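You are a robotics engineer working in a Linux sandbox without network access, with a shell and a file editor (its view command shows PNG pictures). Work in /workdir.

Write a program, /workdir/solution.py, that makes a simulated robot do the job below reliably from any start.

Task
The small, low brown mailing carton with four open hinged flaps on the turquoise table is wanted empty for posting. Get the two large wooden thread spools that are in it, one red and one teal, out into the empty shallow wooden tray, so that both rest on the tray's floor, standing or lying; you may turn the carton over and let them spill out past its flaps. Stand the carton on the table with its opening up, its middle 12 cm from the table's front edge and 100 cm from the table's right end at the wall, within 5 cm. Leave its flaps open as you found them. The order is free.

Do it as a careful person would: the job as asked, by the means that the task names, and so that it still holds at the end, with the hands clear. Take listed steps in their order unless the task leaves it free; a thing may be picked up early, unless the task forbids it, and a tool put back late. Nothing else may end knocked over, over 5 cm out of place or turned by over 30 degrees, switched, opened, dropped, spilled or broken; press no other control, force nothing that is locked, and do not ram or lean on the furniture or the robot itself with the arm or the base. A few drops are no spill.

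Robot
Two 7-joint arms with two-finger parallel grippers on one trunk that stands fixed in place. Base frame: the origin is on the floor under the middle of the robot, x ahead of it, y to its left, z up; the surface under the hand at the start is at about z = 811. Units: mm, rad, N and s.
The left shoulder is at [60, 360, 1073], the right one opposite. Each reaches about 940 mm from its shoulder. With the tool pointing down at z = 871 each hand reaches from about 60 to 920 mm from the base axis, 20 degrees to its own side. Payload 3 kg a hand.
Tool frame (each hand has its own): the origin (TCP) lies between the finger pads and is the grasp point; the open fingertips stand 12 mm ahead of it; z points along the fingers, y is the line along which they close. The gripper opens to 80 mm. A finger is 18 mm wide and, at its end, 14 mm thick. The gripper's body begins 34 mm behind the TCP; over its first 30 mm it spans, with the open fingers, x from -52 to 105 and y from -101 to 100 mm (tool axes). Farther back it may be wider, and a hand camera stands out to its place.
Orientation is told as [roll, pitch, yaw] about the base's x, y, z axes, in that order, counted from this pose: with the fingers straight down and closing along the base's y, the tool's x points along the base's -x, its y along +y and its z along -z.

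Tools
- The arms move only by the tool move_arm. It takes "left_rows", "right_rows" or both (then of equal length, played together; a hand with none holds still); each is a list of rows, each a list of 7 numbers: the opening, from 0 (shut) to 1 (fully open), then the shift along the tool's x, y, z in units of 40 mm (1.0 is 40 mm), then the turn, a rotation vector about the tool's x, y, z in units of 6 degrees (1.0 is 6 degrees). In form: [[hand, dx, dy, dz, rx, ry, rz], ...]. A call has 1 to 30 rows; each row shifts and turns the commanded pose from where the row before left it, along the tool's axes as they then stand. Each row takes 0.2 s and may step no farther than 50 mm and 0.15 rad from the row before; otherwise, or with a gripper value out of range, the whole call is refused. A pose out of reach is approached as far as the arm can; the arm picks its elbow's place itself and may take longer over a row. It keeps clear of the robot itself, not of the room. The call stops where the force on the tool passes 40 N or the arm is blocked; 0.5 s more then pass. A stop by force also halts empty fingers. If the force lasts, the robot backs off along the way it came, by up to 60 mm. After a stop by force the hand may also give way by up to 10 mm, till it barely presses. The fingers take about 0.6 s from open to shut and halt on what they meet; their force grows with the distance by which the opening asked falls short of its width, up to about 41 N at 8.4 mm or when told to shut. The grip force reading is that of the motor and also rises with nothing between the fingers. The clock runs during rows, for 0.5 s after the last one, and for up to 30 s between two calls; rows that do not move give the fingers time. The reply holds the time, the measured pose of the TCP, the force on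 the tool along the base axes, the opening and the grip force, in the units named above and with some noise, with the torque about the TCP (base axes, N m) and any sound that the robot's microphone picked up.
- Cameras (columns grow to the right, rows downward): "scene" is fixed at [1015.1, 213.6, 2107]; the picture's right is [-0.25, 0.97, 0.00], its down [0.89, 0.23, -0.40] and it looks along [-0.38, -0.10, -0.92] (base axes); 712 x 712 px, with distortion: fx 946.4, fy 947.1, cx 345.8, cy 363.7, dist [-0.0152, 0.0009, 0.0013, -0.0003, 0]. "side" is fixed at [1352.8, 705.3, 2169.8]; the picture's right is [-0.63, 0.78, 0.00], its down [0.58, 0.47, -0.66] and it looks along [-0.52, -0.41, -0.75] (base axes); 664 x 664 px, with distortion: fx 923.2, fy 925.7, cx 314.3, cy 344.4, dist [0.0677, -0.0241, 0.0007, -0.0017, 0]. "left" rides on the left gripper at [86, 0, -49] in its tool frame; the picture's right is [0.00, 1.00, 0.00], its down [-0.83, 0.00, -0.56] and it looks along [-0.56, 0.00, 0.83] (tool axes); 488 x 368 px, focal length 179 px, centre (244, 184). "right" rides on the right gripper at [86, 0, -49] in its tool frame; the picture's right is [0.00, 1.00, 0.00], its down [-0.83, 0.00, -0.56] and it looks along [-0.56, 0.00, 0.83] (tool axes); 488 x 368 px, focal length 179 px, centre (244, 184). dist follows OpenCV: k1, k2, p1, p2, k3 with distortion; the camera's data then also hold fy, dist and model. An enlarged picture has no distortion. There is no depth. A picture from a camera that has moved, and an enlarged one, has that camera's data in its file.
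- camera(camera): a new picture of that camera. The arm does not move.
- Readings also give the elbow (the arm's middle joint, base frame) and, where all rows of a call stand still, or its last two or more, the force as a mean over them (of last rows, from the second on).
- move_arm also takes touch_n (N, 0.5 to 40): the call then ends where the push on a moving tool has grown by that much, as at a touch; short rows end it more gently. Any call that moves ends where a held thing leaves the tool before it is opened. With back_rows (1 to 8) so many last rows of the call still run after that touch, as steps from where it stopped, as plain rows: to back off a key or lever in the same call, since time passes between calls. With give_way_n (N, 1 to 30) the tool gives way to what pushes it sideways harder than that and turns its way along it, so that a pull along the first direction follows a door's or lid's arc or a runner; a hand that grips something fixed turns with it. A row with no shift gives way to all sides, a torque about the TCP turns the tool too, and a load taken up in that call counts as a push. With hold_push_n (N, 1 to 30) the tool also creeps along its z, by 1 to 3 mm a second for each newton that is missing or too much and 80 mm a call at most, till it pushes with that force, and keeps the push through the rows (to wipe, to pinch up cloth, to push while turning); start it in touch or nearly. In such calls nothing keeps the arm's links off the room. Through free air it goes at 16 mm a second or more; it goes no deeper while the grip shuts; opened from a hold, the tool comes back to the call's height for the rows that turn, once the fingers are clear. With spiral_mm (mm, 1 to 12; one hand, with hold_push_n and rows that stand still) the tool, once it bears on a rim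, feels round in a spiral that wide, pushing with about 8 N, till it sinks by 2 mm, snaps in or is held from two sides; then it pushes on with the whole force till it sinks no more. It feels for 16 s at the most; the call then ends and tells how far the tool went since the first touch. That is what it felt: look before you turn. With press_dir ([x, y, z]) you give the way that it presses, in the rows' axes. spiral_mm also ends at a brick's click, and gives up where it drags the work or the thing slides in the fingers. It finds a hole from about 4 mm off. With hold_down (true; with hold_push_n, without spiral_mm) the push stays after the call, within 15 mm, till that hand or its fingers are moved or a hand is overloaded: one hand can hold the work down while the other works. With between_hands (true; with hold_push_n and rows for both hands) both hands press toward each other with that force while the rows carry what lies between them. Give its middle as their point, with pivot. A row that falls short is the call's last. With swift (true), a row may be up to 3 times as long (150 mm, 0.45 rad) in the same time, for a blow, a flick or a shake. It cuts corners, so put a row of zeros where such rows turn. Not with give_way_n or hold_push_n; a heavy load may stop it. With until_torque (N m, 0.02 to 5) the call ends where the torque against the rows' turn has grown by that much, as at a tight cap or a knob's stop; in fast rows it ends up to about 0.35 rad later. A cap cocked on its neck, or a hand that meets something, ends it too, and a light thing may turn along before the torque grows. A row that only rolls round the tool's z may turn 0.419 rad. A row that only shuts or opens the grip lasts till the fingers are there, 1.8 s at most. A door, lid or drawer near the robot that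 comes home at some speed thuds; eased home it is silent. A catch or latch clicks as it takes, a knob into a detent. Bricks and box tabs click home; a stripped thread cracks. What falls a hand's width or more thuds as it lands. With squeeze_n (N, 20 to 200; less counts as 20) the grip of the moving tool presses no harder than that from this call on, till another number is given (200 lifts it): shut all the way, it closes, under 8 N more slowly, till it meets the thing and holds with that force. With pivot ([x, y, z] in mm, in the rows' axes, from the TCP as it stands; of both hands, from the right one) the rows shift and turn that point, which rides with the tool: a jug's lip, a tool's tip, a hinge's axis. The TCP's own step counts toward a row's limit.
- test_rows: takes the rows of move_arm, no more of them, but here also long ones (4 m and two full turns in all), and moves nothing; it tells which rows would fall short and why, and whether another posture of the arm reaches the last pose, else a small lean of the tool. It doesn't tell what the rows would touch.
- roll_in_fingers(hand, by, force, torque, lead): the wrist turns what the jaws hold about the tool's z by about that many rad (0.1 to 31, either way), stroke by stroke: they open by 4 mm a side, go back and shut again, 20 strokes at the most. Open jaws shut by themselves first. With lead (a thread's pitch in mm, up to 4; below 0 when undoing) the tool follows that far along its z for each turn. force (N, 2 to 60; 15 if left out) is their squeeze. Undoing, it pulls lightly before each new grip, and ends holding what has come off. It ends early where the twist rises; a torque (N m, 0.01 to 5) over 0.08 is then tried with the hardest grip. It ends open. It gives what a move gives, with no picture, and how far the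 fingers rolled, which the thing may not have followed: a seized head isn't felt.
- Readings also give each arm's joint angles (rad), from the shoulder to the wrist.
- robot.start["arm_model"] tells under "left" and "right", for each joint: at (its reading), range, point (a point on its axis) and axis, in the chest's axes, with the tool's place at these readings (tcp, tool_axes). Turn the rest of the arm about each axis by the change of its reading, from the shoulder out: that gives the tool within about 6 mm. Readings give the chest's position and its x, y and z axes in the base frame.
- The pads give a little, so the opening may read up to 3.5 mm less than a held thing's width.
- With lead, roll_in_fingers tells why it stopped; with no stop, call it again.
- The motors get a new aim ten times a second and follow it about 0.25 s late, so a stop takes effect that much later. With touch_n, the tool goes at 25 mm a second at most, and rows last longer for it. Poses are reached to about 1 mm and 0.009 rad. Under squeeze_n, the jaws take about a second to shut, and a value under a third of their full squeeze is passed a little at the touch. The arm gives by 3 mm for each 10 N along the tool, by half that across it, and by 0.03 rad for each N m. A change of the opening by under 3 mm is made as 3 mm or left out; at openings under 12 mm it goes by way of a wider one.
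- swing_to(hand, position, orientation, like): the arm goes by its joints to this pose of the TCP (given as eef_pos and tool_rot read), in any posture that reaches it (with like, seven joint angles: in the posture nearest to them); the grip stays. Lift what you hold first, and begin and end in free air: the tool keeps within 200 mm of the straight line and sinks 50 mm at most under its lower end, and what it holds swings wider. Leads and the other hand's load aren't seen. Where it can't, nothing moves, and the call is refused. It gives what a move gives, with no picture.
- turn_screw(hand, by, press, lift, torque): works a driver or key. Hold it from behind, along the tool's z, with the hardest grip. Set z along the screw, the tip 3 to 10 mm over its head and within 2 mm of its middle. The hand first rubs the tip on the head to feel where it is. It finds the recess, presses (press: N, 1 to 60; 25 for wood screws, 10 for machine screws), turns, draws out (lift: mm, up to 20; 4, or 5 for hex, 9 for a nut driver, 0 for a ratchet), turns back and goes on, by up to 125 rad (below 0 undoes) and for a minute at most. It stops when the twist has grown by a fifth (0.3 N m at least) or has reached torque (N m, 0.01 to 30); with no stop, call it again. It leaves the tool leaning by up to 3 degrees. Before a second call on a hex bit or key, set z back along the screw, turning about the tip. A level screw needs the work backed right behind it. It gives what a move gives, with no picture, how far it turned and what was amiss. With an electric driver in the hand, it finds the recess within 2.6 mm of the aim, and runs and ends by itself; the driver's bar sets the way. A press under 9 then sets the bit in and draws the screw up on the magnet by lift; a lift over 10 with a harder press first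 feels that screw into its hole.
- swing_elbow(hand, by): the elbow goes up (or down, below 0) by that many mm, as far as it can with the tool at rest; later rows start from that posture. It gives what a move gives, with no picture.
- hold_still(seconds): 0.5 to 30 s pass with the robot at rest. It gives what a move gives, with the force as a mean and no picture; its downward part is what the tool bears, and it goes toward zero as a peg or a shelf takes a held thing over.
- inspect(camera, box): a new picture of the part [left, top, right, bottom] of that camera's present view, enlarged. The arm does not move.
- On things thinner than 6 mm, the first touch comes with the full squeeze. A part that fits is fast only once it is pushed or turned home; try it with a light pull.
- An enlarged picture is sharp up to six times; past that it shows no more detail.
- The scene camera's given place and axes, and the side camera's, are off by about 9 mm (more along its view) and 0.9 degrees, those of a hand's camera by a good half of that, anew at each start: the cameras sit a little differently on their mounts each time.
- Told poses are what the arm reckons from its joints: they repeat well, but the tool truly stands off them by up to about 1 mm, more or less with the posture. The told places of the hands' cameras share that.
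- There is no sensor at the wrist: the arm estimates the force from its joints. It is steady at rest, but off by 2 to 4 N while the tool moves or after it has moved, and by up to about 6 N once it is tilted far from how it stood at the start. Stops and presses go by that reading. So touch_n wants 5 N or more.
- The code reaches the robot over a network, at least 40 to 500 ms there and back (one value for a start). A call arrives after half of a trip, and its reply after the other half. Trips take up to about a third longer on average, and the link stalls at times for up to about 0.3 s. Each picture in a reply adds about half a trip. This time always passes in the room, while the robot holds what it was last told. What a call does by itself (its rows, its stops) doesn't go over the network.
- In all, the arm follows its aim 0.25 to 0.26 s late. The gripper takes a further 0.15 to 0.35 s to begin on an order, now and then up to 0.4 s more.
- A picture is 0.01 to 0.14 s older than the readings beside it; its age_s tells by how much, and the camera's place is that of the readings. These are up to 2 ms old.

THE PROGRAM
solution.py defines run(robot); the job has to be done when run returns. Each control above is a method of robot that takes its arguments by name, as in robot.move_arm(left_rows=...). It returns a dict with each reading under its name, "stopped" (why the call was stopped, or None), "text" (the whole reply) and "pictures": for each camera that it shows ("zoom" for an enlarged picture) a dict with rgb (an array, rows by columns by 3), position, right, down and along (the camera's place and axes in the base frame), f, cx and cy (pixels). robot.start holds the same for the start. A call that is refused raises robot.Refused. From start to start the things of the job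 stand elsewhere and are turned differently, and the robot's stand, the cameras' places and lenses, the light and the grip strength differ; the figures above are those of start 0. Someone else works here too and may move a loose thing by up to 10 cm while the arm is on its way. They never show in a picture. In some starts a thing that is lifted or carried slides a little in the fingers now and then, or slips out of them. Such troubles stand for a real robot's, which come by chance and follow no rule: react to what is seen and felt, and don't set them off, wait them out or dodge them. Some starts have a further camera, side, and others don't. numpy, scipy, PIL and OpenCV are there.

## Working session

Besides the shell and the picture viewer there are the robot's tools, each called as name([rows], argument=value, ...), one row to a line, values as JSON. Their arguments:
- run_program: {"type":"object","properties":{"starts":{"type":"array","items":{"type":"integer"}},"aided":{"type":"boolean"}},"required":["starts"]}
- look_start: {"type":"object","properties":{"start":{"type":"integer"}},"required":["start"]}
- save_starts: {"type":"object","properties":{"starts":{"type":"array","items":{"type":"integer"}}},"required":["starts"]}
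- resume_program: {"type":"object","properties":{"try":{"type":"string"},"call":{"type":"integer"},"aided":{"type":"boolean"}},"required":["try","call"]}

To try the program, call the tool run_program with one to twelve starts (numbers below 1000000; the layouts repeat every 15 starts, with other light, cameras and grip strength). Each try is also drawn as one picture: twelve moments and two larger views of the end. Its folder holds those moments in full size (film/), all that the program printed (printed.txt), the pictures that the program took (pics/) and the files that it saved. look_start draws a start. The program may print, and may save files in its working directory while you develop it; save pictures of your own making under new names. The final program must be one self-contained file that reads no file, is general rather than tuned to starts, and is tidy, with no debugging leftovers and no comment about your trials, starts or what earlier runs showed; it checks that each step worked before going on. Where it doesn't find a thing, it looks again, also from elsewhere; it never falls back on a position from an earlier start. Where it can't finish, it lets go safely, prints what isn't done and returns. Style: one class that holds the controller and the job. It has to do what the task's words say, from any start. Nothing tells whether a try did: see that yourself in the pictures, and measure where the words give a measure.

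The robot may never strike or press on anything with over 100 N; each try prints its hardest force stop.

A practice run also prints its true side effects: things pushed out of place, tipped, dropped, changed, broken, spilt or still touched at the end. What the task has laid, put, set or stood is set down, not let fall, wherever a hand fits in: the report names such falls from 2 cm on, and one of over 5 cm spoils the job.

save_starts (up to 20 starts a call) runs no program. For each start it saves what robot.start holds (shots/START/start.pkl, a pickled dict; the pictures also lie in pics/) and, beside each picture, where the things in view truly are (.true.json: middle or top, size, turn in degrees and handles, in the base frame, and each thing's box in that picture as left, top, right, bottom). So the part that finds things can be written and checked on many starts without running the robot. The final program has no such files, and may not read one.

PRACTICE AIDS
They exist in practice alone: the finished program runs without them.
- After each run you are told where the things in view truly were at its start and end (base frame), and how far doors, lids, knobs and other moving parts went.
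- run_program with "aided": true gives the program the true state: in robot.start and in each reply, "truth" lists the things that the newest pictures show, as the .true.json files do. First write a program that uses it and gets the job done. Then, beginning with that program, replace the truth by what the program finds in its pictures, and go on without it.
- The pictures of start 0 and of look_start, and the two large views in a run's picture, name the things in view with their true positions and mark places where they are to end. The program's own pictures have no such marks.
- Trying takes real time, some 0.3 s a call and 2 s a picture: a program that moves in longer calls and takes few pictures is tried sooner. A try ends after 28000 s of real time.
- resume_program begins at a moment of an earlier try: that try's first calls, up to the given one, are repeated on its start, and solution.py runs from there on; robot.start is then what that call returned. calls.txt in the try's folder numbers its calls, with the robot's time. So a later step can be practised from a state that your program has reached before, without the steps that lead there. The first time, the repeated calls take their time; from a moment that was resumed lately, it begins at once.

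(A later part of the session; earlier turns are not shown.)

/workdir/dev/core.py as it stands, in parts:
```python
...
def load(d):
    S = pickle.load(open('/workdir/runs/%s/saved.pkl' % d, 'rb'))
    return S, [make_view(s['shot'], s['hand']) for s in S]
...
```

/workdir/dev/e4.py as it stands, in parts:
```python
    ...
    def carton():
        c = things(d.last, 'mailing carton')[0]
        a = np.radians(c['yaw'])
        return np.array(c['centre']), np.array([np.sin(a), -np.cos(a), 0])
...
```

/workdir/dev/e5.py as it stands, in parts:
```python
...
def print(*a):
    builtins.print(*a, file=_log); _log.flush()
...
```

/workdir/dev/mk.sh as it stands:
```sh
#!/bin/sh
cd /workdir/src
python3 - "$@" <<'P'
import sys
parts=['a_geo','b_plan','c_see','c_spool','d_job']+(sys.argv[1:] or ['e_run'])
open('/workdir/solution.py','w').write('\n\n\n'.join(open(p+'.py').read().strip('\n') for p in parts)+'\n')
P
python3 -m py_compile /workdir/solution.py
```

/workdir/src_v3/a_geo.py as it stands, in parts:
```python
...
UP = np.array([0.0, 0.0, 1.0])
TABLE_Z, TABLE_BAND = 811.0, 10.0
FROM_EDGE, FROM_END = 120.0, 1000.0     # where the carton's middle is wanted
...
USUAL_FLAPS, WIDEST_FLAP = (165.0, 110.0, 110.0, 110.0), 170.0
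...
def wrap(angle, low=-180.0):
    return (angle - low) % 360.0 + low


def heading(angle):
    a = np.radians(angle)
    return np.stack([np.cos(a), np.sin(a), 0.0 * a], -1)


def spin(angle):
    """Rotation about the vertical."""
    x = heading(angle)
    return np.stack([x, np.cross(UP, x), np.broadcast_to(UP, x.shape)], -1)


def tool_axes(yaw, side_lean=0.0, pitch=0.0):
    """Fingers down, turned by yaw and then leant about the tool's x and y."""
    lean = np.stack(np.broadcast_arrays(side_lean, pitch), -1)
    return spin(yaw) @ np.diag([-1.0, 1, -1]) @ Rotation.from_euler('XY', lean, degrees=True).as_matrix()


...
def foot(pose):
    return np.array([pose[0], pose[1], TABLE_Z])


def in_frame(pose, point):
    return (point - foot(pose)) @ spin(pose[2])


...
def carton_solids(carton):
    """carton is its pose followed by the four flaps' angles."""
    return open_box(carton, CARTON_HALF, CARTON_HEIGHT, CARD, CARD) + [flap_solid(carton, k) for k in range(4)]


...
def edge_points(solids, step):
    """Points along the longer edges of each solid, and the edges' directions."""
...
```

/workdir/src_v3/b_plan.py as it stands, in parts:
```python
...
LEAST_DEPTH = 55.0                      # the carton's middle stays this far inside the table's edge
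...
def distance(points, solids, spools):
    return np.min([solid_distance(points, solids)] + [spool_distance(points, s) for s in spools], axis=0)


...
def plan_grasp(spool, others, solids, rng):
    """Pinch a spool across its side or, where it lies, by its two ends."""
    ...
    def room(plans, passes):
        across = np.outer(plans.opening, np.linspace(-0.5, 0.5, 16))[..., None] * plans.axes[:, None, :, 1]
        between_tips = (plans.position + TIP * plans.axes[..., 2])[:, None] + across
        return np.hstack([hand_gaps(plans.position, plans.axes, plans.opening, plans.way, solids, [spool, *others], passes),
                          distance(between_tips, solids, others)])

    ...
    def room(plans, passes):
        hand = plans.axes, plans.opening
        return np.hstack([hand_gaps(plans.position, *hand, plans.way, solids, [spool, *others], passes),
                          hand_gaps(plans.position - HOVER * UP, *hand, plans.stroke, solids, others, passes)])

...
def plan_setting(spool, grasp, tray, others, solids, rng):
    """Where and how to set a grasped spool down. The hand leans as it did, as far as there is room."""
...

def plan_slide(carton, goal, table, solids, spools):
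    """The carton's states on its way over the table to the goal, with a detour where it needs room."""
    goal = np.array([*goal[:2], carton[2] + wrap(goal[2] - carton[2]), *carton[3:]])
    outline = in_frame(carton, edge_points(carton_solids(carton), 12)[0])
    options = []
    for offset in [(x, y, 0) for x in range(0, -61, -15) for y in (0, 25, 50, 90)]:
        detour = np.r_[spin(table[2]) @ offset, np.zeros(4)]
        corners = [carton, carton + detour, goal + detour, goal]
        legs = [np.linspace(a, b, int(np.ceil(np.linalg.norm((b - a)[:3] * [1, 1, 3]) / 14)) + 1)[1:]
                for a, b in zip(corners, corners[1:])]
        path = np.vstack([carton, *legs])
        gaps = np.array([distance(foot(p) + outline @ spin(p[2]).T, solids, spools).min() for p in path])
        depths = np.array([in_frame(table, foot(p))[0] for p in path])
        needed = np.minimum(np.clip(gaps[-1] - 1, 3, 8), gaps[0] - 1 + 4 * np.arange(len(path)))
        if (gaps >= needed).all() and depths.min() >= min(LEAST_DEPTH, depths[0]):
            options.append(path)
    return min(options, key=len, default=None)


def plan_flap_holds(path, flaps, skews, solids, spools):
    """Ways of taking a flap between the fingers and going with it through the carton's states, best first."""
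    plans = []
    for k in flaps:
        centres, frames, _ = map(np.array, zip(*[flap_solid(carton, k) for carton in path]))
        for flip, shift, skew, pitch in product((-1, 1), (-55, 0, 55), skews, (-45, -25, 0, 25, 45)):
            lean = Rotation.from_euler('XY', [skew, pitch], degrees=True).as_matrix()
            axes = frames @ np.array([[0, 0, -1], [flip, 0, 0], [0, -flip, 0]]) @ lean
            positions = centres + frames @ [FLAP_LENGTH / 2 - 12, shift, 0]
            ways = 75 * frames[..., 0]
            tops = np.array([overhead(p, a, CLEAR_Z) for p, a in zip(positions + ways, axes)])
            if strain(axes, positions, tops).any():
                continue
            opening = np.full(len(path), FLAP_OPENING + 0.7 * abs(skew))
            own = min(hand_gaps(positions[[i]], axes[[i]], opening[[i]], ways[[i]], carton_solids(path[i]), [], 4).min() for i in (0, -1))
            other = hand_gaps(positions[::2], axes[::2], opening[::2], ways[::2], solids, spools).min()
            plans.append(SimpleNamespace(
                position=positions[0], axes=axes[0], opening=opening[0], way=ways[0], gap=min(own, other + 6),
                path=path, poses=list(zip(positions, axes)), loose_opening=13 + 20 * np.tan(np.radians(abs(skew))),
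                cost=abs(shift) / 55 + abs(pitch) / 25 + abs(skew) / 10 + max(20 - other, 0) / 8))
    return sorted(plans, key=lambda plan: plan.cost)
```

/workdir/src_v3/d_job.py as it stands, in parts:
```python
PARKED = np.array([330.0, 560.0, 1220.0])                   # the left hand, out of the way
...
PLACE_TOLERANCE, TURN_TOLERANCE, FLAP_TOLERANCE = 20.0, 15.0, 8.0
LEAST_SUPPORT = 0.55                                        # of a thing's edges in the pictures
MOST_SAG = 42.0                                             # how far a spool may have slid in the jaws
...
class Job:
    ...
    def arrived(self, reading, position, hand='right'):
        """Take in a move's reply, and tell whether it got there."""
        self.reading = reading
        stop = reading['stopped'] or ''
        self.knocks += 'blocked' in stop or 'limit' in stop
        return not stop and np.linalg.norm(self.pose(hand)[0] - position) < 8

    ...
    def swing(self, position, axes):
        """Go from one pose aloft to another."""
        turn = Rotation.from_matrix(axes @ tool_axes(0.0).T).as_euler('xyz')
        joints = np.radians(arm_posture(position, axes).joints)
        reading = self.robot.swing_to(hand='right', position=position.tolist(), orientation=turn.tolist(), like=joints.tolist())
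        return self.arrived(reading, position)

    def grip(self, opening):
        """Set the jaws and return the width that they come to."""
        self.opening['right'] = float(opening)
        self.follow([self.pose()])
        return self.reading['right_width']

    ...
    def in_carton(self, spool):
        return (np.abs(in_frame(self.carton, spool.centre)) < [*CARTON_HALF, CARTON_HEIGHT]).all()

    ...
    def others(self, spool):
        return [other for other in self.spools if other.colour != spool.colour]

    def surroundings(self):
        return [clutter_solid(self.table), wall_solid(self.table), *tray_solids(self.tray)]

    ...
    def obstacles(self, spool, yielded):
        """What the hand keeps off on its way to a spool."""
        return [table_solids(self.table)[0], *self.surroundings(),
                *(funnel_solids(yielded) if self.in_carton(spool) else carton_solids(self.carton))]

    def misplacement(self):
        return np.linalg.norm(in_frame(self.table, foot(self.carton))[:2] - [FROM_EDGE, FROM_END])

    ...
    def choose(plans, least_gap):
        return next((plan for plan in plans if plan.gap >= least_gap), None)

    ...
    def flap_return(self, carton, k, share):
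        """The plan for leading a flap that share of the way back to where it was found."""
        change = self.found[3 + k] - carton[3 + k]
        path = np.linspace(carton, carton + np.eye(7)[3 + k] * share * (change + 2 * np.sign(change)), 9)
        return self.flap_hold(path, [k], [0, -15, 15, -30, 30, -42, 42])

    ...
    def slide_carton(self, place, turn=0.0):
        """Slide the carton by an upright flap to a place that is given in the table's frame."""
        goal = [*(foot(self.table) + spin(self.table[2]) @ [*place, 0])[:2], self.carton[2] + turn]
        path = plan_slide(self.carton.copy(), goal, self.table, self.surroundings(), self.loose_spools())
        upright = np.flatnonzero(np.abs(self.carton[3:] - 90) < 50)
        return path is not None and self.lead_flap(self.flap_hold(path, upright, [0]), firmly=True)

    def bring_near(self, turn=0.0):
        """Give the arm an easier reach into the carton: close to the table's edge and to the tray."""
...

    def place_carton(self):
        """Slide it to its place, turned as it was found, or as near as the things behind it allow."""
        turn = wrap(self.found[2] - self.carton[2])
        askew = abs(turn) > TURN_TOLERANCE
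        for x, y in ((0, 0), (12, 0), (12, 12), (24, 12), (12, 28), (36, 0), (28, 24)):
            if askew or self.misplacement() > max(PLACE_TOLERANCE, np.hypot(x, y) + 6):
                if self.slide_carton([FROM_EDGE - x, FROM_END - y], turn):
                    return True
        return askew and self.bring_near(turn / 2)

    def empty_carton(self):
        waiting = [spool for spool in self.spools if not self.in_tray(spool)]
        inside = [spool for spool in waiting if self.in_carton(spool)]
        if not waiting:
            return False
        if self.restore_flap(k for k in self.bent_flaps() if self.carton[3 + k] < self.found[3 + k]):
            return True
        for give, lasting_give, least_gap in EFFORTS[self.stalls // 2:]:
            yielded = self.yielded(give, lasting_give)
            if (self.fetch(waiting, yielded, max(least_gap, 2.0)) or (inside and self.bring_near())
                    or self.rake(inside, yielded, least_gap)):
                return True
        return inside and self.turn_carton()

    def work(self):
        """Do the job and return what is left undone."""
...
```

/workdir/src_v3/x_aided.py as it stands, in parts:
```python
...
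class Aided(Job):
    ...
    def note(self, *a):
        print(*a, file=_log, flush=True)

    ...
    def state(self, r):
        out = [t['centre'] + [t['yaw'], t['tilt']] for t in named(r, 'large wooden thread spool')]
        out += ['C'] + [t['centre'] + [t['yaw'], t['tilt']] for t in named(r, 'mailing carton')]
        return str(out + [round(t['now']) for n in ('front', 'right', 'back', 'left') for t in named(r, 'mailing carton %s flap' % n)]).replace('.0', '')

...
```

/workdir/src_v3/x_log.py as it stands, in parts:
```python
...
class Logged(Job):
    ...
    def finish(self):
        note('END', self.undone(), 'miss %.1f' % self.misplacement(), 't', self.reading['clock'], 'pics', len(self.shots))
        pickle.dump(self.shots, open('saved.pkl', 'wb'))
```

```bash
cd /workdir; python3 - <<'E'
import json,glob,pickle
for s in range(20):
    fs=glob.glob(f'shots/{s}/pics/*.true.json')
    T={}
    for f in fs:
        d=json.load(open(f))
        if isinstance(d,dict): d=d.get('things',d)
        for t in d: T.setdefault(t['name'],t)
    st=pickle.load(open(f'shots/{s}/start.pkl','rb'))
    top=[t for n,t in T.items() if 'table' in n and 'top' in t]
    c=T.get('mailing carton'); tr=T.get('wool tray')
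    print(s, top[0]['top'] if top else None, top[0].get('yaw') if top else None, c and (c['centre'],c['yaw']), tr and (tr.get('centre') or tr.get('top'),tr['yaw']), st['chest position'], st['right_eef_pos'], st['left_eef_pos'])
E
cat dev/cov4.py; cat dev/t11.py; cat dev/core.py
```

```text
0 [840.0, -50.0, 811.0] -90.0 ([602.0, 88.0, 859.0], -91.0) ([615.0, -220.0, 816.0], -90.0) [-0.2, 0.2, 1073.0] [497.4, -154.2, 1161.4] [593.0, 270.8, 1155.3]
1 [840.0, -100.0, 811.0] -90.0 ([604.0, 3.0, 859.0], -2.0) ([615.0, -270.0, 816.0], -90.0) [0.0, 0.1, 1073.0] [610.7, -227.3, 1187.5] [499.5, 155.4, 1190.3]
2 [890.0, -50.0, 811.0] -90.0 ([640.0, 136.0, 859.0], -90.0) ([665.0, -220.0, 816.0], -90.0) [0.1, -0.0, 1073.1] [622.2, -200.8, 1084.5] [570.6, 337.4, 1135.4]
3 [790.0, -50.0, 811.0] -90.0 ([550.0, 124.0, 859.0], -92.0) ([565.0, -220.0, 816.0], -90.0) [-0.1, 0.0, 1073.0] [579.4, -182.8, 1137.6] [512.1, 331.9, 1155.1]
4 [890.0, 0.0, 811.0] -90.0 ([660.0, 160.0, 859.0], -90.0) ([665.0, -170.0, 816.0], -90.0) [0.1, 0.2, 1073.2] [615.3, -113.8, 1168.9] [456.6, 260.5, 1089.9]
5 [890.0, -50.0, 811.0] -90.0 ([643.0, 137.0, 859.0], 179.0) ([665.0, -220.0, 816.0], -90.0) [-0.1, 0.1, 1072.8] [488.0, -185.2, 1120.2] [481.6, 344.0, 1181.7]
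6 [840.0, -50.0, 811.0] -90.0 ([610.0, 110.0, 859.0], -90.0) ([615.0, -220.0, 816.0], -90.0) [0.1, -0.1, 1073.0] [598.0, -207.7, 1190.8] [460.0, 238.8, 1191.0]
7 [890.0, -50.0, 811.0] -90.0 ([660.0, 110.0, 859.0], -90.0) ([665.0, -220.0, 816.0], -90.0) [-0.1, -0.2, 1073.2] [636.7, -164.3, 1179.7] [480.6, 263.3, 1152.9]
8 [890.0, -100.0, 811.0] -90.0 ([660.0, 60.0, 859.0], -90.0) ([665.0, -270.0, 816.0], -90.0) [-0.0, -0.0, 1073.1] [646.2, -232.9, 1143.9] [528.0, 227.9, 1158.6]
9 [840.0, -50.0, 811.0] -90.0 ([610.0, 110.0, 859.0], -90.0) ([615.0, -220.0, 816.0], -90.0) [0.2, -0.0, 1073.0] [623.8, -230.9, 1164.6] [520.0, 353.8, 1173.2]
10 [890.0, -50.0, 811.0] -90.0 ([660.0, 110.0, 859.0], -90.0) ([665.0, -220.0, 816.0], -90.0) [-0.0, -0.1, 1073.1] [578.8, -159.5, 1166.8] [553.7, 261.9, 1149.0]
11 [890.0, -100.0, 811.0] -90.0 ([660.0, 60.0, 859.0], -90.0) ([665.0, -270.0, 816.0], -90.0) [0.1, -0.1, 1073.0] [558.2, -176.7, 1090.9] [448.5, 258.9, 1090.1]
12 [890.0, -100.0, 811.0] -90.0 ([660.0, 60.0, 859.0], -90.0) ([665.0, -270.0, 816.0], -90.0) [0.0, 0.0, 1073.0] [619.9, -305.7, 1141.0] [497.1, 245.9, 1117.2]
13 [890.0, -100.0, 811.0] -90.0 ([660.0, 60.0, 859.0], -90.0) ([665.0, -270.0, 816.0], -90.0) [0.0, -0.1, 1073.0] [526.9, -220.9, 1134.3] [548.6, 283.7, 1166.0]
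14 [890.0, -100.0, 811.0] -90.0 ([660.0, 60.0, 859.0], -90.0) ([665.0, -270.0, 816.0], -90.0) [-0.1, -0.0, 1073.1] [587.2, -187.1, 1165.9] [585.9, 260.4, 1180.8]
15 [840.0, -50.0, 811.0] -90.0 ([602.0, 88.0, 859.0], -91.0) ([615.0, -220.0, 816.0], -90.0) [-0.1, 0.1, 1073.0] [631.0, -204.4, 1140.9] [528.4, 245.3, 1150.2]
16 [840.0, -100.0, 811.0] -90.0 ([604.0, 3.0, 859.0], -2.0) ([615.0, -270.0, 816.0], -90.0) [-0.1, 0.1, 1073.0] [559.6, -244.8, 1099.2] [537.9, 215.2, 1167.8]
17 [890.0, -50.0, 811.0] -90.0 ([640.0, 136.0, 859.0], -90.0) ([665.0, -220.0, 816.0], -90.0) [0.1, -0.0, 1073.0] [578.0, -190.7, 1108.4] [502.8, 264.1, 1146.9]
18 [790.0, -50.0, 811.0] -90.0 ([550.0, 124.0, 859.0], -92.0) ([565.0, -220.0, 816.0], -90.0) [-0.0, 0.1, 1073.1] [638.8, -192.2, 1127.6] [475.0, 311.7, 1142.2]
19 [890.0, 0.0, 811.0] -90.0 ([660.0, 160.0, 859.0], -90.0) ([665.0, -170.0, 816.0], -90.0) [0.1, -0.0, 1072.9] [537.7, -143.6, 1144.6] [521.7, 413.2, 1099.1]
exec(open('/workdir/dev/core.py').read())
LAY={0:((840,-50),(602,88,-181)),1:((840,-100),(604,3,-92)),2:((890,-50),(640,136,-180)),3:((790,-50),(550,124,-182)),4:((890,0),(660,160,180)),5:((890,-50),(643,137,89)),8:((890,-100),(660,60,-180))}
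j = Job(SimpleNamespace(start=dict(left_width=80, right_width=80)))
T, c = LAY[int(sys.argv[1])]
j.table[:] = T[0]-350, T[1]-700, 0; j.tray[:] = T[0]-225, T[1]-170, 0; j.carton[:] = *c, *USUAL_FLAPS
carton = j.carton; j.found = carton.copy()
carton[:2] = j.table[0]+80, min(carton[1], j.tray[1]+145-(edge_points(carton_solids(carton),12)[0][:,1].min()-carton[1]))
Y = [j.yielded(a, b) for a, b, _ in EFFORTS]
print('layout', sys.argv[1], carton[:3], [y[3:].round().tolist() for y in Y], 'rows v=+max,0,-max; columns u=-max,-60,0,60,max', flush=True)
def best(plans): return max([p.gap for p in plans], default=-99)
for name, h in (('stand', None), ('across', 0.), ('along', 90.), ('diag', 45.)):
    ax = UP if h is None else heading(h); ext = np.array([SPOOL_HALF * abs(ax[i]) + SPOOL_RADIUS * np.sqrt(1 - ax[i] ** 2) for i in range(3)])
    lim = np.array([81, 116]) - ext[:2]; rows = []
    for v in (lim[0] - 1, 0, 1 - lim[0]):
        row = ''
        for u in (1 - lim[1], -60, 0, 60, lim[1] - 1):
            s = SimpleNamespace(centre=foot(carton) + spin(carton[2]) @ [v, u, 4 + ext[2]], axis=spin(carton[2]) @ ax, colour=0)
            shift = spin(carton[2]) @ [-v, -u, 0.]; r = 'X'
            for level, (y, e) in enumerate(zip(Y, EFFORTS)):
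                o = j.obstacles(s, y)
                if level < 3 and best(plan_grasp(s, [], o, j.rng)) >= max(e[2], 2): r = 'PQR'[level]; break
                if np.linalg.norm(shift) > 12 and best(plan_rake(s, shift, [], o, j.rng)) >= e[2]: r = str(level); break
            row += r
        rows.append(row)
    print('%7s' % name, *rows, flush=True)
exec(open('/workdir/dev/cov4.py').read().split("Y = [")[0])
far = int(np.argmax([heading(carton[2] + 90 * k)[0] for k in range(4)]))
carton[3 + far] = 132; c0 = carton.copy()
got = []
j.lead_flap = lambda plan, firmly: got.append(plan) or plan is not None
out = []
for turn in (-90, -70, -50, -35, 35, 50, 70, 90):
    carton[:] = c0; got.clear()
    ok = j.bring_near(turn)
    r = 'nopath' if not got else 'nohold'
    if ok:
        carton[:] = got[-1].path[-1]
        r = 'F' if j.flap_return(carton, far, 1) else 'h' if j.flap_return(carton, far, .5) else '-'
        carton[3 + far] = 110; got.clear()
        r += '+back' if j.slide_carton([120 - 12 * abs(heading(c0[2])[1]), 1000], -turn) else '+stuck%d' % len(got)
    out.append('%d:%s' % (turn, r))
print(sys.argv[1], far, *out)
import sys, pickle, numpy as np
exec(''.join(open('/workdir/src/%s.py' % p).read() + '\n' for p in ['a_geo','b_plan','c_see','c_spool','d_job']))
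np.set_printoptions(precision=1, suppress=True, linewidth=200)
def load(d):
    S = pickle.load(open('/workdir/runs/%s/saved.pkl' % d, 'rb'))
    return S, [make_view(s['shot'], s['hand']) for s in S]
def draw(view, scene, spools=(), z=2):
    v = mounted(view, scene[MOUNT])
    im = cv2.resize(np.uint8(v.rgb), None, fx=z, fy=z, interpolation=cv2.INTER_CUBIC)
    solids = scene_solids(scene)
    pts, _ = edge_points(solids, 6)
    for p in project(v, pts[in_sight(v, pts, solids)]):
        cv2.circle(im, tuple(int(round(x)) for x in (p + .5) * z - .5), 1, (0, 0, 255), -1)
    for s in spools:
        a = unit(np.cross(s.axis, [0.3, 0.5, 0.2])); b = np.cross(s.axis, a)
        t = np.radians(np.arange(0, 360, 15))[:, None]
        for e in (-28, 28):
            for p in project(v, s.centre + e * s.axis + 19 * (np.cos(t) * a + np.sin(t) * b)):
                cv2.circle(im, tuple(int(round(x)) for x in (p + .5) * z - .5), 1, (0, 255, 0), -1)
    return im
def sheet(ims, cols=2, name='v'):
    while len(ims) % cols: ims.append(0 * ims[0])
    cv2.imwrite('/workdir/view/%s.png' % name, np.vstack([np.hstack(ims[i:i + cols]) for i in range(0, len(ims), cols)])[..., ::-1])
```

```bash
cd /workdir; cat > dev/dry.py <<'E'
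"""Planner-only dry run of the whole job on made-up layouts (things teleport)."""
exec(open('/workdir/dev/core.py').read())
import time
class Dry(Job):
    def __init__(s, T, c):
        super().__init__(SimpleNamespace(start=dict(left_width=80, right_width=80)))
        s.table[:] = T[0]-350, T[1]-700, 0; s.tray[:] = T[0]-225, T[1]-170, 0; s.carton[:] = T[0]-350+c[0], T[1]+c[1], c[2], *USUAL_FLAPS
        s.spools = [SimpleNamespace(centre=foot(s.carton)+spin(c[2])@[v,0,32], axis=UP, colour=k) for k, v in enumerate((-28, 28))]
        s.acts = []
    def follow(s, *a, **k): return True
    def survey(s): return True
    def look(s): return True
    def holding(s): return False
    def fetch(s, spools, yielded, least_gap):
        options = []
        for spool in spools:
            plan = s.choose(plan_grasp(spool, s.others(spool), s.obstacles(spool, yielded), s.rng), least_gap)
            if plan: options.append((spool, plan))
        if not options: return False
        spool, plan = min(options, key=lambda o: o[1].cost)
        solids = [solid for solid in s.surroundings() if solid[0][2] + solid[2][2] > TABLE_Z + 20] + carton_solids(s.carton)
        st = s.choose(plan_setting(spool, plan, s.tray, s.others(spool), solids, s.rng), 5)
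        s.acts.append('g%.0f%s' % (plan.gap, '' if st else '-NOSET'))
        s.spools = s.others(spool) + [SimpleNamespace(centre=st.centre if st else foot(s.tray)+33*UP, axis=UP, colour=spool.colour)]
        return True
    def rake(s, *a):
        return False
    def lead_flap(s, plan, firmly):
        if plan is None: return False
        old, new = s.carton.copy(), plan.path[-1]
        s.spools = [SimpleNamespace(centre=foot(new)+spin(new[2])@in_frame(old, p.centre), axis=p.axis, colour=p.colour) if s.in_carton(p) else p for p in s.spools]
        s.carton[:] = new
        s.acts.append('slide(%.0f,%.0f,%.0f)' % (*in_frame(s.table, foot(new))[:2], wrap(new[2]-old[2])))
        return True
if __name__ == '__main__':
    for T, c in eval(sys.argv[1]):
        t = time.time(); j = Dry(T, c); u = j.work()
        print(T, c, ' '.join(j.acts[:9]), len(j.acts), u or '', 'miss %.0f' % j.misplacement(), '%.0fs' % (time.time()-t), flush=True)
E
export OMP_NUM_THREADS=1 OPENBLAS_NUM_THREADS=1
(timeout 560 python3 dev/dry.py "[(T,(d,y,a)) for T in ((790,-100),(890,0)) for d,y,a in ((100,160,0),(112,130,0),(110,120,90),(110,190,90),(110,110,-90),(110,200,-90),(135,130,180),(95,215,180),(115,140,135),(115,140,-135),(110,130,45),(110,130,-45),(115,140,160),(115,140,-160),(110,130,70),(110,130,-110))]" > dev/dryA.txt 2>&1 &
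timeout 560 python3 dev/dry.py "[(T,(d,y,a)) for T in ((940,0),(890,50),(940,50),(740,-150),(790,0),(790,100)) for d,y,a in ((120,160,180),(100,160,0),(110,150,90),(110,110,-90))]" > dev/dryB.txt 2>&1; wait); cat dev/dryA.txt dev/dryB.txt
```

```text
(790, -100) (100, 160, 0) g7 g8 slide(96,988,0) 3  miss 27 9s
(790, -100) (112, 130, 0) g7 g7 slide(96,988,0) 3  miss 27 8s
(790, -100) (110, 120, 90) g7 g8 slide(108,1000,0) 3  miss 12 8s
(790, -100) (110, 190, 90) g7 g8 slide(108,1000,0) 3  miss 12 8s
(790, -100) (110, 110, -90) g7 g8 slide(108,1000,0) 3  miss 12 8s
(790, -100) (110, 200, -90) g7 g8 slide(108,1000,0) 3  miss 12 8s
(790, -100) (135, 130, 180) g7 g7 slide(120,1000,0) 3  miss 0 8s
(790, -100) (95, 215, 180) g7 g7 slide(120,1000,0) 3  miss 0 8s
(790, -100) (115, 140, 135) g7 g7 slide(96,988,0) 3  miss 27 9s
(790, -100) (115, 140, -135) g7 g7 slide(96,988,0) 3  miss 27 8s
(790, -100) (110, 130, 45) g7 g8 2 ['the carton is 170 mm from its place'] miss 170 8s
(790, -100) (110, 130, -45) g7 g8 2 ['the carton is 170 mm from its place'] miss 170 9s
(790, -100) (115, 140, 160) g7 g7 slide(108,1000,0) 3  miss 12 8s
(790, -100) (115, 140, -160) g7 g7 slide(108,1000,0) 3  miss 12 8s
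(790, -100) (110, 130, 70) g7 g8 slide(96,988,0) 3  miss 27 8s
(790, -100) (110, 130, -110) g7 g7 slide(96,988,0) 3  miss 27 7s
(890, 0) (100, 160, 0) g7 g7 slide(96,988,0) 3  miss 27 6s
(890, 0) (112, 130, 0) g7 g7 slide(96,988,0) 3  miss 27 7s
(890, 0) (110, 120, 90) g7 g7 slide(108,1000,0) 3  miss 12 6s
(890, 0) (110, 190, 90) g7 g6 slide(108,1000,0) 3  miss 12 6s
(890, 0) (110, 110, -90) g7 g7 slide(108,1000,0) 3  miss 12 7s
(890, 0) (110, 200, -90) g7 g7 slide(108,1000,0) 3  miss 12 8s
(890, 0) (135, 130, 180) g7 g6 slide(120,1000,0) 3  miss 0 7s
(890, 0) (95, 215, 180) g7 g6 slide(120,1000,0) 3  miss 0 8s
(890, 0) (115, 140, 135) g7 g7 slide(96,988,0) 3  miss 27 9s
(890, 0) (115, 140, -135) g7 g7 slide(96,988,0) 3  miss 27 8s
(890, 0) (110, 130, 45) g7 g7 2 ['the carton is 170 mm from its place'] miss 170 7s
(890, 0) (110, 130, -45) g7 g7 2 ['the carton is 170 mm from its place'] miss 170 7s
(890, 0) (115, 140, 160) g7 g7 slide(108,1000,0) 3  miss 12 6s
(890, 0) (115, 140, -160) g7 g7 slide(108,1000,0) 3  miss 12 6s
(890, 0) (110, 130, 70) g7 g7 slide(96,988,0) 3  miss 27 7s
(890, 0) (110, 130, -110) g7 g7 slide(96,988,0) 3  miss 27 9s
(940, 0) (120, 160, 180) g7 g3 slide(120,1000,0) 3  miss 0 8s
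(940, 0) (100, 160, 0) g7 g7 slide(96,988,0) 3  miss 27 8s
(940, 0) (110, 150, 90) g8 slide(80,791,0) g7 slide(108,1000,0) 4  miss 12 10s
(940, 0) (110, 110, -90) g7 g7 slide(108,1000,0) 3  miss 12 8s
(890, 50) (120, 160, 180) g7 g3 slide(120,1000,0) 3  miss 0 8s
(890, 50) (100, 160, 0) g7 g7 slide(96,988,0) 3  miss 27 8s
(890, 50) (110, 150, 90) g7 slide(80,791,0) g7 slide(108,1000,0) 4  miss 12 10s
(890, 50) (110, 110, -90) g7 g7 slide(108,1000,0) 3  miss 12 8s
(940, 50) (120, 160, 180) slide(80,826,0) g7 g6 slide(120,1000,0) 4  miss 0 11s
(940, 50) (100, 160, 0) g3 g2 slide(96,988,0) 3  miss 27 10s
(940, 50) (110, 150, 90) slide(80,791,0) g7 g7 slide(108,1000,0) 4  miss 12 11s
(940, 50) (110, 110, -90) g7 g3 slide(108,1000,0) 3  miss 12 8s
(740, -150) (120, 160, 180) g7 g7 slide(120,1000,0) 3  miss 0 8s
(740, -150) (100, 160, 0) g7 g8 slide(96,988,0) 3  miss 27 8s
(740, -150) (110, 150, 90) g7 g8 slide(108,1000,0) 3  miss 12 7s
(740, -150) (110, 110, -90) g7 g8 slide(108,1000,0) 3  miss 12 6s
(790, 0) (120, 160, 180) g7 g7 slide(120,1000,0) 3  miss 0 6s
(790, 0) (100, 160, 0) g7 g7 slide(96,988,0) 3  miss 27 7s
(790, 0) (110, 150, 90) g7 g7 slide(108,1000,0) 3  miss 12 6s
(790, 0) (110, 110, -90) g7 g7 slide(108,1000,0) 3  miss 12 8s
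(790, 100) (120, 160, 180) g7 g7 slide(120,1000,0) 3  miss 0 7s
(790, 100) (100, 160, 0) g7 g6 slide(96,988,0) 3  miss 27 8s
(790, 100) (110, 150, 90) g7 g7 slide(108,1000,0) 3  miss 12 8s
(790, 100) (110, 110, -90) g7 g7 slide(108,1000,0) 3  miss 12 9s
```

```bash
cd /workdir; python3 - <<'E'
p='src/d_job.py'; s=open(p).read()
old=s[s.index("    def place_carton(self):"):s.index("    def empty_carton(self):")]
new='''    def place_carton(self):
        """Slide it to its place, turned as it was found, or as near to that as the things behind it allow."""
        for skew, (x, y) in product((0, -25, 25, -50, 50), SHORTFALLS):
            turn = wrap(self.found[2] + skew - self.carton[2])
            if abs(turn) < TURN_TOLERANCE and self.misplacement() < max(PLACE_TOLERANCE, np.hypot(x, y) + 6):
                return False
            if self.slide_carton([FROM_EDGE - x, FROM_END - y], turn):
                return True
        return False

'''
s=s.replace(old,new)
s=s.replace("LEAST_SUPPORT = 0.55 ","SHORTFALLS = [(0, 0), (12, 0), (12, 12), (24, 0), (24, 12), (12, 28), (33, 0), (24, 24)]\nLEAST_SUPPORT = 0.55 ")
old=s[s.index("        reading = self.robot.swing_to("):s.index("    def grip(self")]
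new='''        try:
            reading = self.robot.swing_to(hand='right', position=position.tolist(), orientation=turn.tolist(), like=joints.tolist())
        except self.robot.Refused:
            return False
        return self.arrived(reading, position)

'''
s=s.replace(old,new)
open(p,'w').write(s)
E
cat > dev/dry2.py <<'E'
__name__='x'
exec(open('/workdir/dev/dry.py').read())
LAY={0:((840,-50),(112,138,179)),1:((840,-100),(114,103,-92)),3:((790,-50),(110,174,178)),4:((890,0),(120,160,180)),5:((890,-50),(103,187,89)),8:((890,-100),(120,160,180)),9:((890,-50),(100,160,0))}
for n in eval(sys.argv[1]):
  for turn in (-50, 25, -25):
    j = Dry(*LAY[n]); j.found = j.carton.copy(); j.spools = []
    far = int(np.argmax([heading(j.carton[2] + 90 * k)[0] for k in range(4)]))
    if j.carton[3+far] < 150: j.carton[3 + far] = 132
    t=time.time()
    if not j.bring_near(turn): print(n, turn, 'no turn'); continue
    r = 'F' if j.flap_return(j.carton, far, 1) else 'h' if j.flap_return(j.carton, far, .5) else '-'
    j.carton[3:] = USUAL_FLAPS
    for _ in range(5):
        if not j.place_carton(): break
    print(n, turn, r, *j.acts, 'miss %.0f' % j.misplacement(), '%.0fs' % (time.time()-t), flush=True)
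E
export OMP_NUM_THREADS=1 OPENBLAS_NUM_THREADS=1
(timeout 560 python3 dev/dry.py "[(T,(d,y,a)) for T in ((790,-100),(890,0)) for d,y,a in ((100,160,0),(110,130,45),(110,130,-45),(110,130,25),(110,130,-60),(110,110,-90),(120,160,180))]" > dev/dryA.txt 2>&1 &
timeout 560 python3 dev/dry2.py "[0,1,3,4,5,8,9]" > dev/dryB.txt 2>&1; wait); cat dev/dryA.txt dev/dryB.txt
```

```text
(790, -100) (100, 160, 0) g7 g8 slide(96,1000,0) 3  miss 24 10s
(790, -100) (110, 130, 45) g7 g8 slide(96,1000,25) 3  miss 24 14s
(790, -100) (110, 130, -45) g7 g8 slide(96,1000,-25) 3  miss 24 12s
(790, -100) (110, 130, 25) g7 g8 slide(96,1000,-25) 3  miss 24 12s
(790, -100) (110, 130, -60) g8 g8 slide(108,1000,-25) 3  miss 12 11s
(790, -100) (110, 110, -90) g7 g8 slide(108,1000,0) 3  miss 12 9s
(790, -100) (120, 160, 180) g7 g7 slide(120,1000,0) 3  miss 0 10s
(890, 0) (100, 160, 0) g7 g7 slide(96,1000,0) 3  miss 24 10s
(890, 0) (110, 130, 45) g7 g7 slide(96,1000,25) 3  miss 24 14s
(890, 0) (110, 130, -45) g7 g7 slide(96,1000,-25) 3  miss 24 12s
(890, 0) (110, 130, 25) g7 g7 slide(96,1000,-25) 3  miss 24 12s
(890, 0) (110, 130, -60) g7 g8 slide(108,1000,-25) 3  miss 12 11s
(890, 0) (110, 110, -90) g7 g7 slide(108,1000,0) 3  miss 12 9s
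(890, 0) (120, 160, 180) g7 g7 slide(120,1000,0) 3  miss 0 8s
0 -50 F slide(80,857,-50) slide(120,1000,50) miss 0 1s
0 25 - slide(80,848,25) slide(120,1000,-25) miss 0 1s
0 -25 - slide(80,845,-25) slide(120,1000,25) miss 0 1s
1 -50 no turn
1 25 no turn
1 -25 no turn
3 -50 F slide(80,857,-50) slide(120,1000,50) miss 0 1s
3 25 - slide(80,847,25) slide(120,1000,-25) miss 0 1s
3 -25 - slide(80,845,-25) slide(120,1000,25) miss 0 2s
4 -50 no turn
4 25 - slide(80,850,25) slide(120,1000,-25) miss 0 1s
4 -25 - slide(80,845,-25) slide(120,1000,25) miss 0 1s
5 -50 no turn
5 25 no turn
5 -25 no turn
8 -50 no turn
8 25 - slide(80,850,25) slide(120,1000,-25) miss 0 1s
8 -25 - slide(80,845,-25) slide(120,1000,25) miss 0 1s
9 -50 no turn
9 25 no turn
9 -25 no turn
```

```bash
cd /workdir; sed -i 's/^    far = int(np.argmax/    j.bring_near()\n    far = int(np.argmax/' dev/dry2.py; sed -i 's/for turn in (-50, 25, -25)/for turn in (-50, -65, -40, 25, -25)/' dev/dry2.py; export OMP_NUM_THREADS=1; timeout 560 python3 dev/dry2.py "[0,1,4,5,8,9]"
```

```text
0 -50 F slide(80,857,-50) slide(120,1000,50) miss 0 1s
0 -65 no turn
0 -40 F slide(80,855,-40) slide(120,1000,40) miss 0 1s
0 25 - slide(80,848,25) slide(120,1000,-25) miss 0 1s
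0 -25 - slide(80,845,-25) slide(120,1000,25) miss 0 1s
1 -50 no turn
1 -65 no turn
1 -40 no turn
1 25 no turn
1 -25 no turn
4 -50 F slide(80,826,0) slide(80,857,-50) slide(120,1000,50) miss 0 1s
4 -65 F slide(80,826,0) slide(80,852,-65) slide(120,1000,65) miss 0 1s
4 -40 h slide(80,826,0) slide(80,855,-40) slide(120,1000,40) miss 0 1s
4 25 - slide(80,826,0) slide(80,850,25) slide(120,1000,-25) miss 0 1s
4 -25 - slide(80,826,0) slide(80,845,-25) slide(120,1000,25) miss 0 1s
5 -50 no turn
5 -65 no turn
5 -40 no turn
5 25 no turn
5 -25 no turn
8 -50 F slide(80,826,0) slide(80,857,-50) slide(120,1000,50) miss 0 1s
8 -65 F slide(80,826,0) slide(80,852,-65) slide(120,1000,65) miss 0 1s
8 -40 h slide(80,826,0) slide(80,855,-40) slide(120,1000,40) miss 0 1s
8 25 - slide(80,826,0) slide(80,850,25) slide(120,1000,-25) miss 0 1s
8 -25 - slide(80,826,0) slide(80,845,-25) slide(120,1000,25) miss 0 1s
9 -50 no turn
9 -65 no turn
9 -40 no turn
9 25 no turn
9 -25 no turn
```

```bash
cd /workdir; cp src/b_plan.py /tmp/b_plan.bak; python3 - <<'E'
p='src/b_plan.py'; s=open(p).read()
s=s.replace("""    for offset in [(x, y, 0) for x in range(0, -61, -15) for y in (0, 25, 50, 90)]:
        detour = np.r_[spin(table[2]) @ offset, np.zeros(4)]
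        corners = [carton, carton + detour, goal + detour, goal]
""","""    for x, y, kept in product(range(0, -61, -12), (0, 25, 50, 90), (1, 0)):
        detour = np.r_[spin(table[2]) @ [x, y, 0], np.zeros(4)]
        corners = [carton, carton + detour, goal + kept * detour, goal]
""")
open(p,'w').write(s)
E
export OMP_NUM_THREADS=1; timeout 560 python3 dev/dry2.py "[1,5,9,0]"
```

```text
1 -50 no turn
1 -65 no turn
1 -40 no turn
1 25 - slide(69,872,25) slide(108,1000,-25) miss 12 2s
1 -25 - slide(69,874,-25) slide(108,1000,25) miss 12 2s
5 -50 F slide(80,793,0) slide(63,862,-50) slide(96,1000,75) slide(108,1000,-25) miss 12 6s
5 -65 no turn
5 -40 F slide(80,793,0) slide(69,852,-40) slide(108,1000,40) miss 12 2s
5 25 - slide(80,793,0) slide(69,827,25) slide(108,1000,-25) miss 12 2s
5 -25 - slide(80,793,0) slide(69,829,-25) slide(108,1000,25) miss 12 2s
9 -50 no turn
9 -65 no turn
9 -40 no turn
9 25 - slide(65,845,25) miss 164 11s
9 -25 - slide(65,850,-25) miss 160 11s
0 -50 F slide(80,857,-50) slide(120,1000,50) miss 0 2s
0 -65 no turn
0 -40 F slide(80,855,-40) slide(120,1000,40) miss 0 1s
0 25 - slide(80,848,25) slide(120,1000,-25) miss 0 2s
0 -25 - slide(80,845,-25) slide(120,1000,25) miss 0 2s
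```

```bash
cd /workdir; python3 - <<'E'
p='src/b_plan.py'; s=open(p).read()
old=s[s.index("def plan_slide("):s.index("def plan_flap_holds(")]
new='''def plan_slide(carton, goal, table, solids, spools):
    """The carton's states on its way over the table to the goal, with a detour where it needs room."""
    goal = np.array([*goal[:2], carton[2] + wrap(goal[2] - carton[2]), *carton[3:]])
    outline = in_frame(carton, edge_points(carton_solids(carton), 12)[0])

    def route(x, y, ends):
        detour = np.r_[spin(table[2]) @ [x, y, 0], np.zeros(4)]
        corners = [carton, carton + ends[0] * detour, goal + ends[1] * detour, goal]
        return np.vstack([carton, *(np.linspace(a, b, int(np.ceil(np.linalg.norm((b - a)[:3] * [1, 1, 3]) / 14)) + 1)[1:]
                                    for a, b in zip(corners, corners[1:]))])

    def gap(state):
        return distance(foot(state) + outline @ spin(state[2]).T, solids, spools).min()

    def depth(state):
        return in_frame(table, foot(state))[0]

    first_gap, least_gap, least_depth = gap(carton) - 1, np.clip(gap(goal) - 1, 3, 8), min(LEAST_DEPTH, depth(carton))
    routes = [route(*detour) for detour in product(range(0, -61, -12), (0, 25, 50, 90), ((1, 1), (1, 0), (0, 1)))]
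    for path in sorted(routes, key=len):
        if all(depth(path[i]) >= least_depth and gap(path[i]) >= min(least_gap, first_gap + 4 * i) for i in reversed(range(len(path)))):
            return path
    return None


'''
s=s.replace(old,new)
open(p,'w').write(s)
E
export OMP_NUM_THREADS=1; (timeout 560 python3 dev/dry2.py "[1,5,9,0,4]" > dev/dryB.txt 2>&1 &  timeout 560 python3 dev/dry.py "[(T,(d,y,a)) for T in ((790,-100),(890,0)) for d,y,a in ((100,160,0),(110,130,45),(110,130,-45),(110,130,25),(110,130,-60),(110,110,-90),(120,160,180))]" > dev/dryA.txt 2>&1; wait); cat dev/dryB.txt dev/dryA.txt
```

```text
1 -50 no turn
1 -65 no turn
1 -40 no turn
1 25 - slide(69,872,25) slide(108,1000,-25) miss 12 1s
1 -25 - slide(69,874,-25) slide(108,1000,25) miss 12 1s
5 -50 F slide(80,793,0) slide(63,862,-50) slide(108,1000,50) miss 12 1s
5 -65 no turn
5 -40 F slide(80,793,0) slide(69,852,-40) slide(108,1000,40) miss 12 1s
5 25 - slide(80,793,0) slide(69,827,25) slide(108,1000,-25) miss 12 1s
5 -25 - slide(80,793,0) slide(69,829,-25) slide(108,1000,25) miss 12 1s
9 -50 no turn
9 -65 no turn
9 -40 no turn
9 25 - slide(65,845,25) slide(96,1000,-25) miss 24 1s
9 -25 - slide(65,850,-25) slide(96,1000,25) miss 24 1s
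0 -50 F slide(80,857,-50) slide(120,1000,50) miss 0 1s
0 -65 no turn
0 -40 F slide(80,855,-40) slide(120,1000,40) miss 0 1s
0 25 - slide(80,848,25) slide(120,1000,-25) miss 0 1s
0 -25 - slide(80,845,-25) slide(120,1000,25) miss 0 1s
4 -50 F slide(80,826,0) slide(80,857,-50) slide(120,1000,50) miss 0 1s
4 -65 F slide(80,826,0) slide(80,852,-65) slide(120,1000,65) miss 0 1s
4 -40 h slide(80,826,0) slide(80,855,-40) slide(120,1000,40) miss 0 1s
4 25 - slide(80,826,0) slide(80,850,25) slide(120,1000,-25) miss 0 1s
4 -25 - slide(80,826,0) slide(80,845,-25) slide(120,1000,25) miss 0 1s
(790, -100) (100, 160, 0) g7 g8 slide(96,1000,0) 3  miss 24 10s
(790, -100) (110, 130, 45) g7 g8 slide(96,1000,25) 3  miss 24 11s
(790, -100) (110, 130, -45) g7 g8 slide(96,1000,-25) 3  miss 24 10s
(790, -100) (110, 130, 25) g7 g8 slide(96,1000,-25) 3  miss 24 10s
(790, -100) (110, 130, -60) g8 g8 slide(108,1000,-25) 3  miss 12 10s
(790, -100) (110, 110, -90) g7 g8 slide(108,1000,0) 3  miss 12 9s
(790, -100) (120, 160, 180) g7 g7 slide(120,1000,0) 3  miss 0 10s
(890, 0) (100, 160, 0) g7 g7 slide(96,1000,0) 3  miss 24 10s
(890, 0) (110, 130, 45) g7 g7 slide(96,1000,25) 3  miss 24 11s
(890, 0) (110, 130, -45) g7 g7 slide(96,1000,-25) 3  miss 24 10s
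(890, 0) (110, 130, 25) g7 g7 slide(96,1000,-25) 3  miss 24 9s
(890, 0) (110, 130, -60) g7 g8 slide(108,1000,-25) 3  miss 12 9s
(890, 0) (110, 110, -90) g7 g7 slide(108,1000,0) 3  miss 12 8s
(890, 0) (120, 160, 180) g7 g7 slide(120,1000,0) 3  miss 0 8s
```

```bash
cd /workdir; cat > src/x_t8.py <<'E'
def run(robot):
    a = Logged(robot)
    a.follow([(PARKED, tool_axes(0.0))], hand='left')
    a.survey(); a.found = a.carton.copy()
    h = wrap(a.carton[2])
    turns = [-30, -30, -29] if abs(h - 90) < 20 else [-40] if abs(h + 90) < 20 else [-45]
    a.bring_near(); a.look()
    for t in turns:
        note('PRE turn', t, a.bring_near(t)); a.look()
    here = in_frame(a.table, foot(a.carton))
    for x in (115, 105, 97, 85):
        if a.slide_carton([x, here[1]]):
            break
    a.swing(np.array([560.0, -200, 1150]), tool_axes(0.0))
    note('PRE done', a.carton)
    j = Logged(robot); j.reading = a.reading; j.opening = a.opening
    try:
        j.run()
    finally:
        j.finish()
E
dev/mk.sh x_log x_t8
```

```text
(no output)
```

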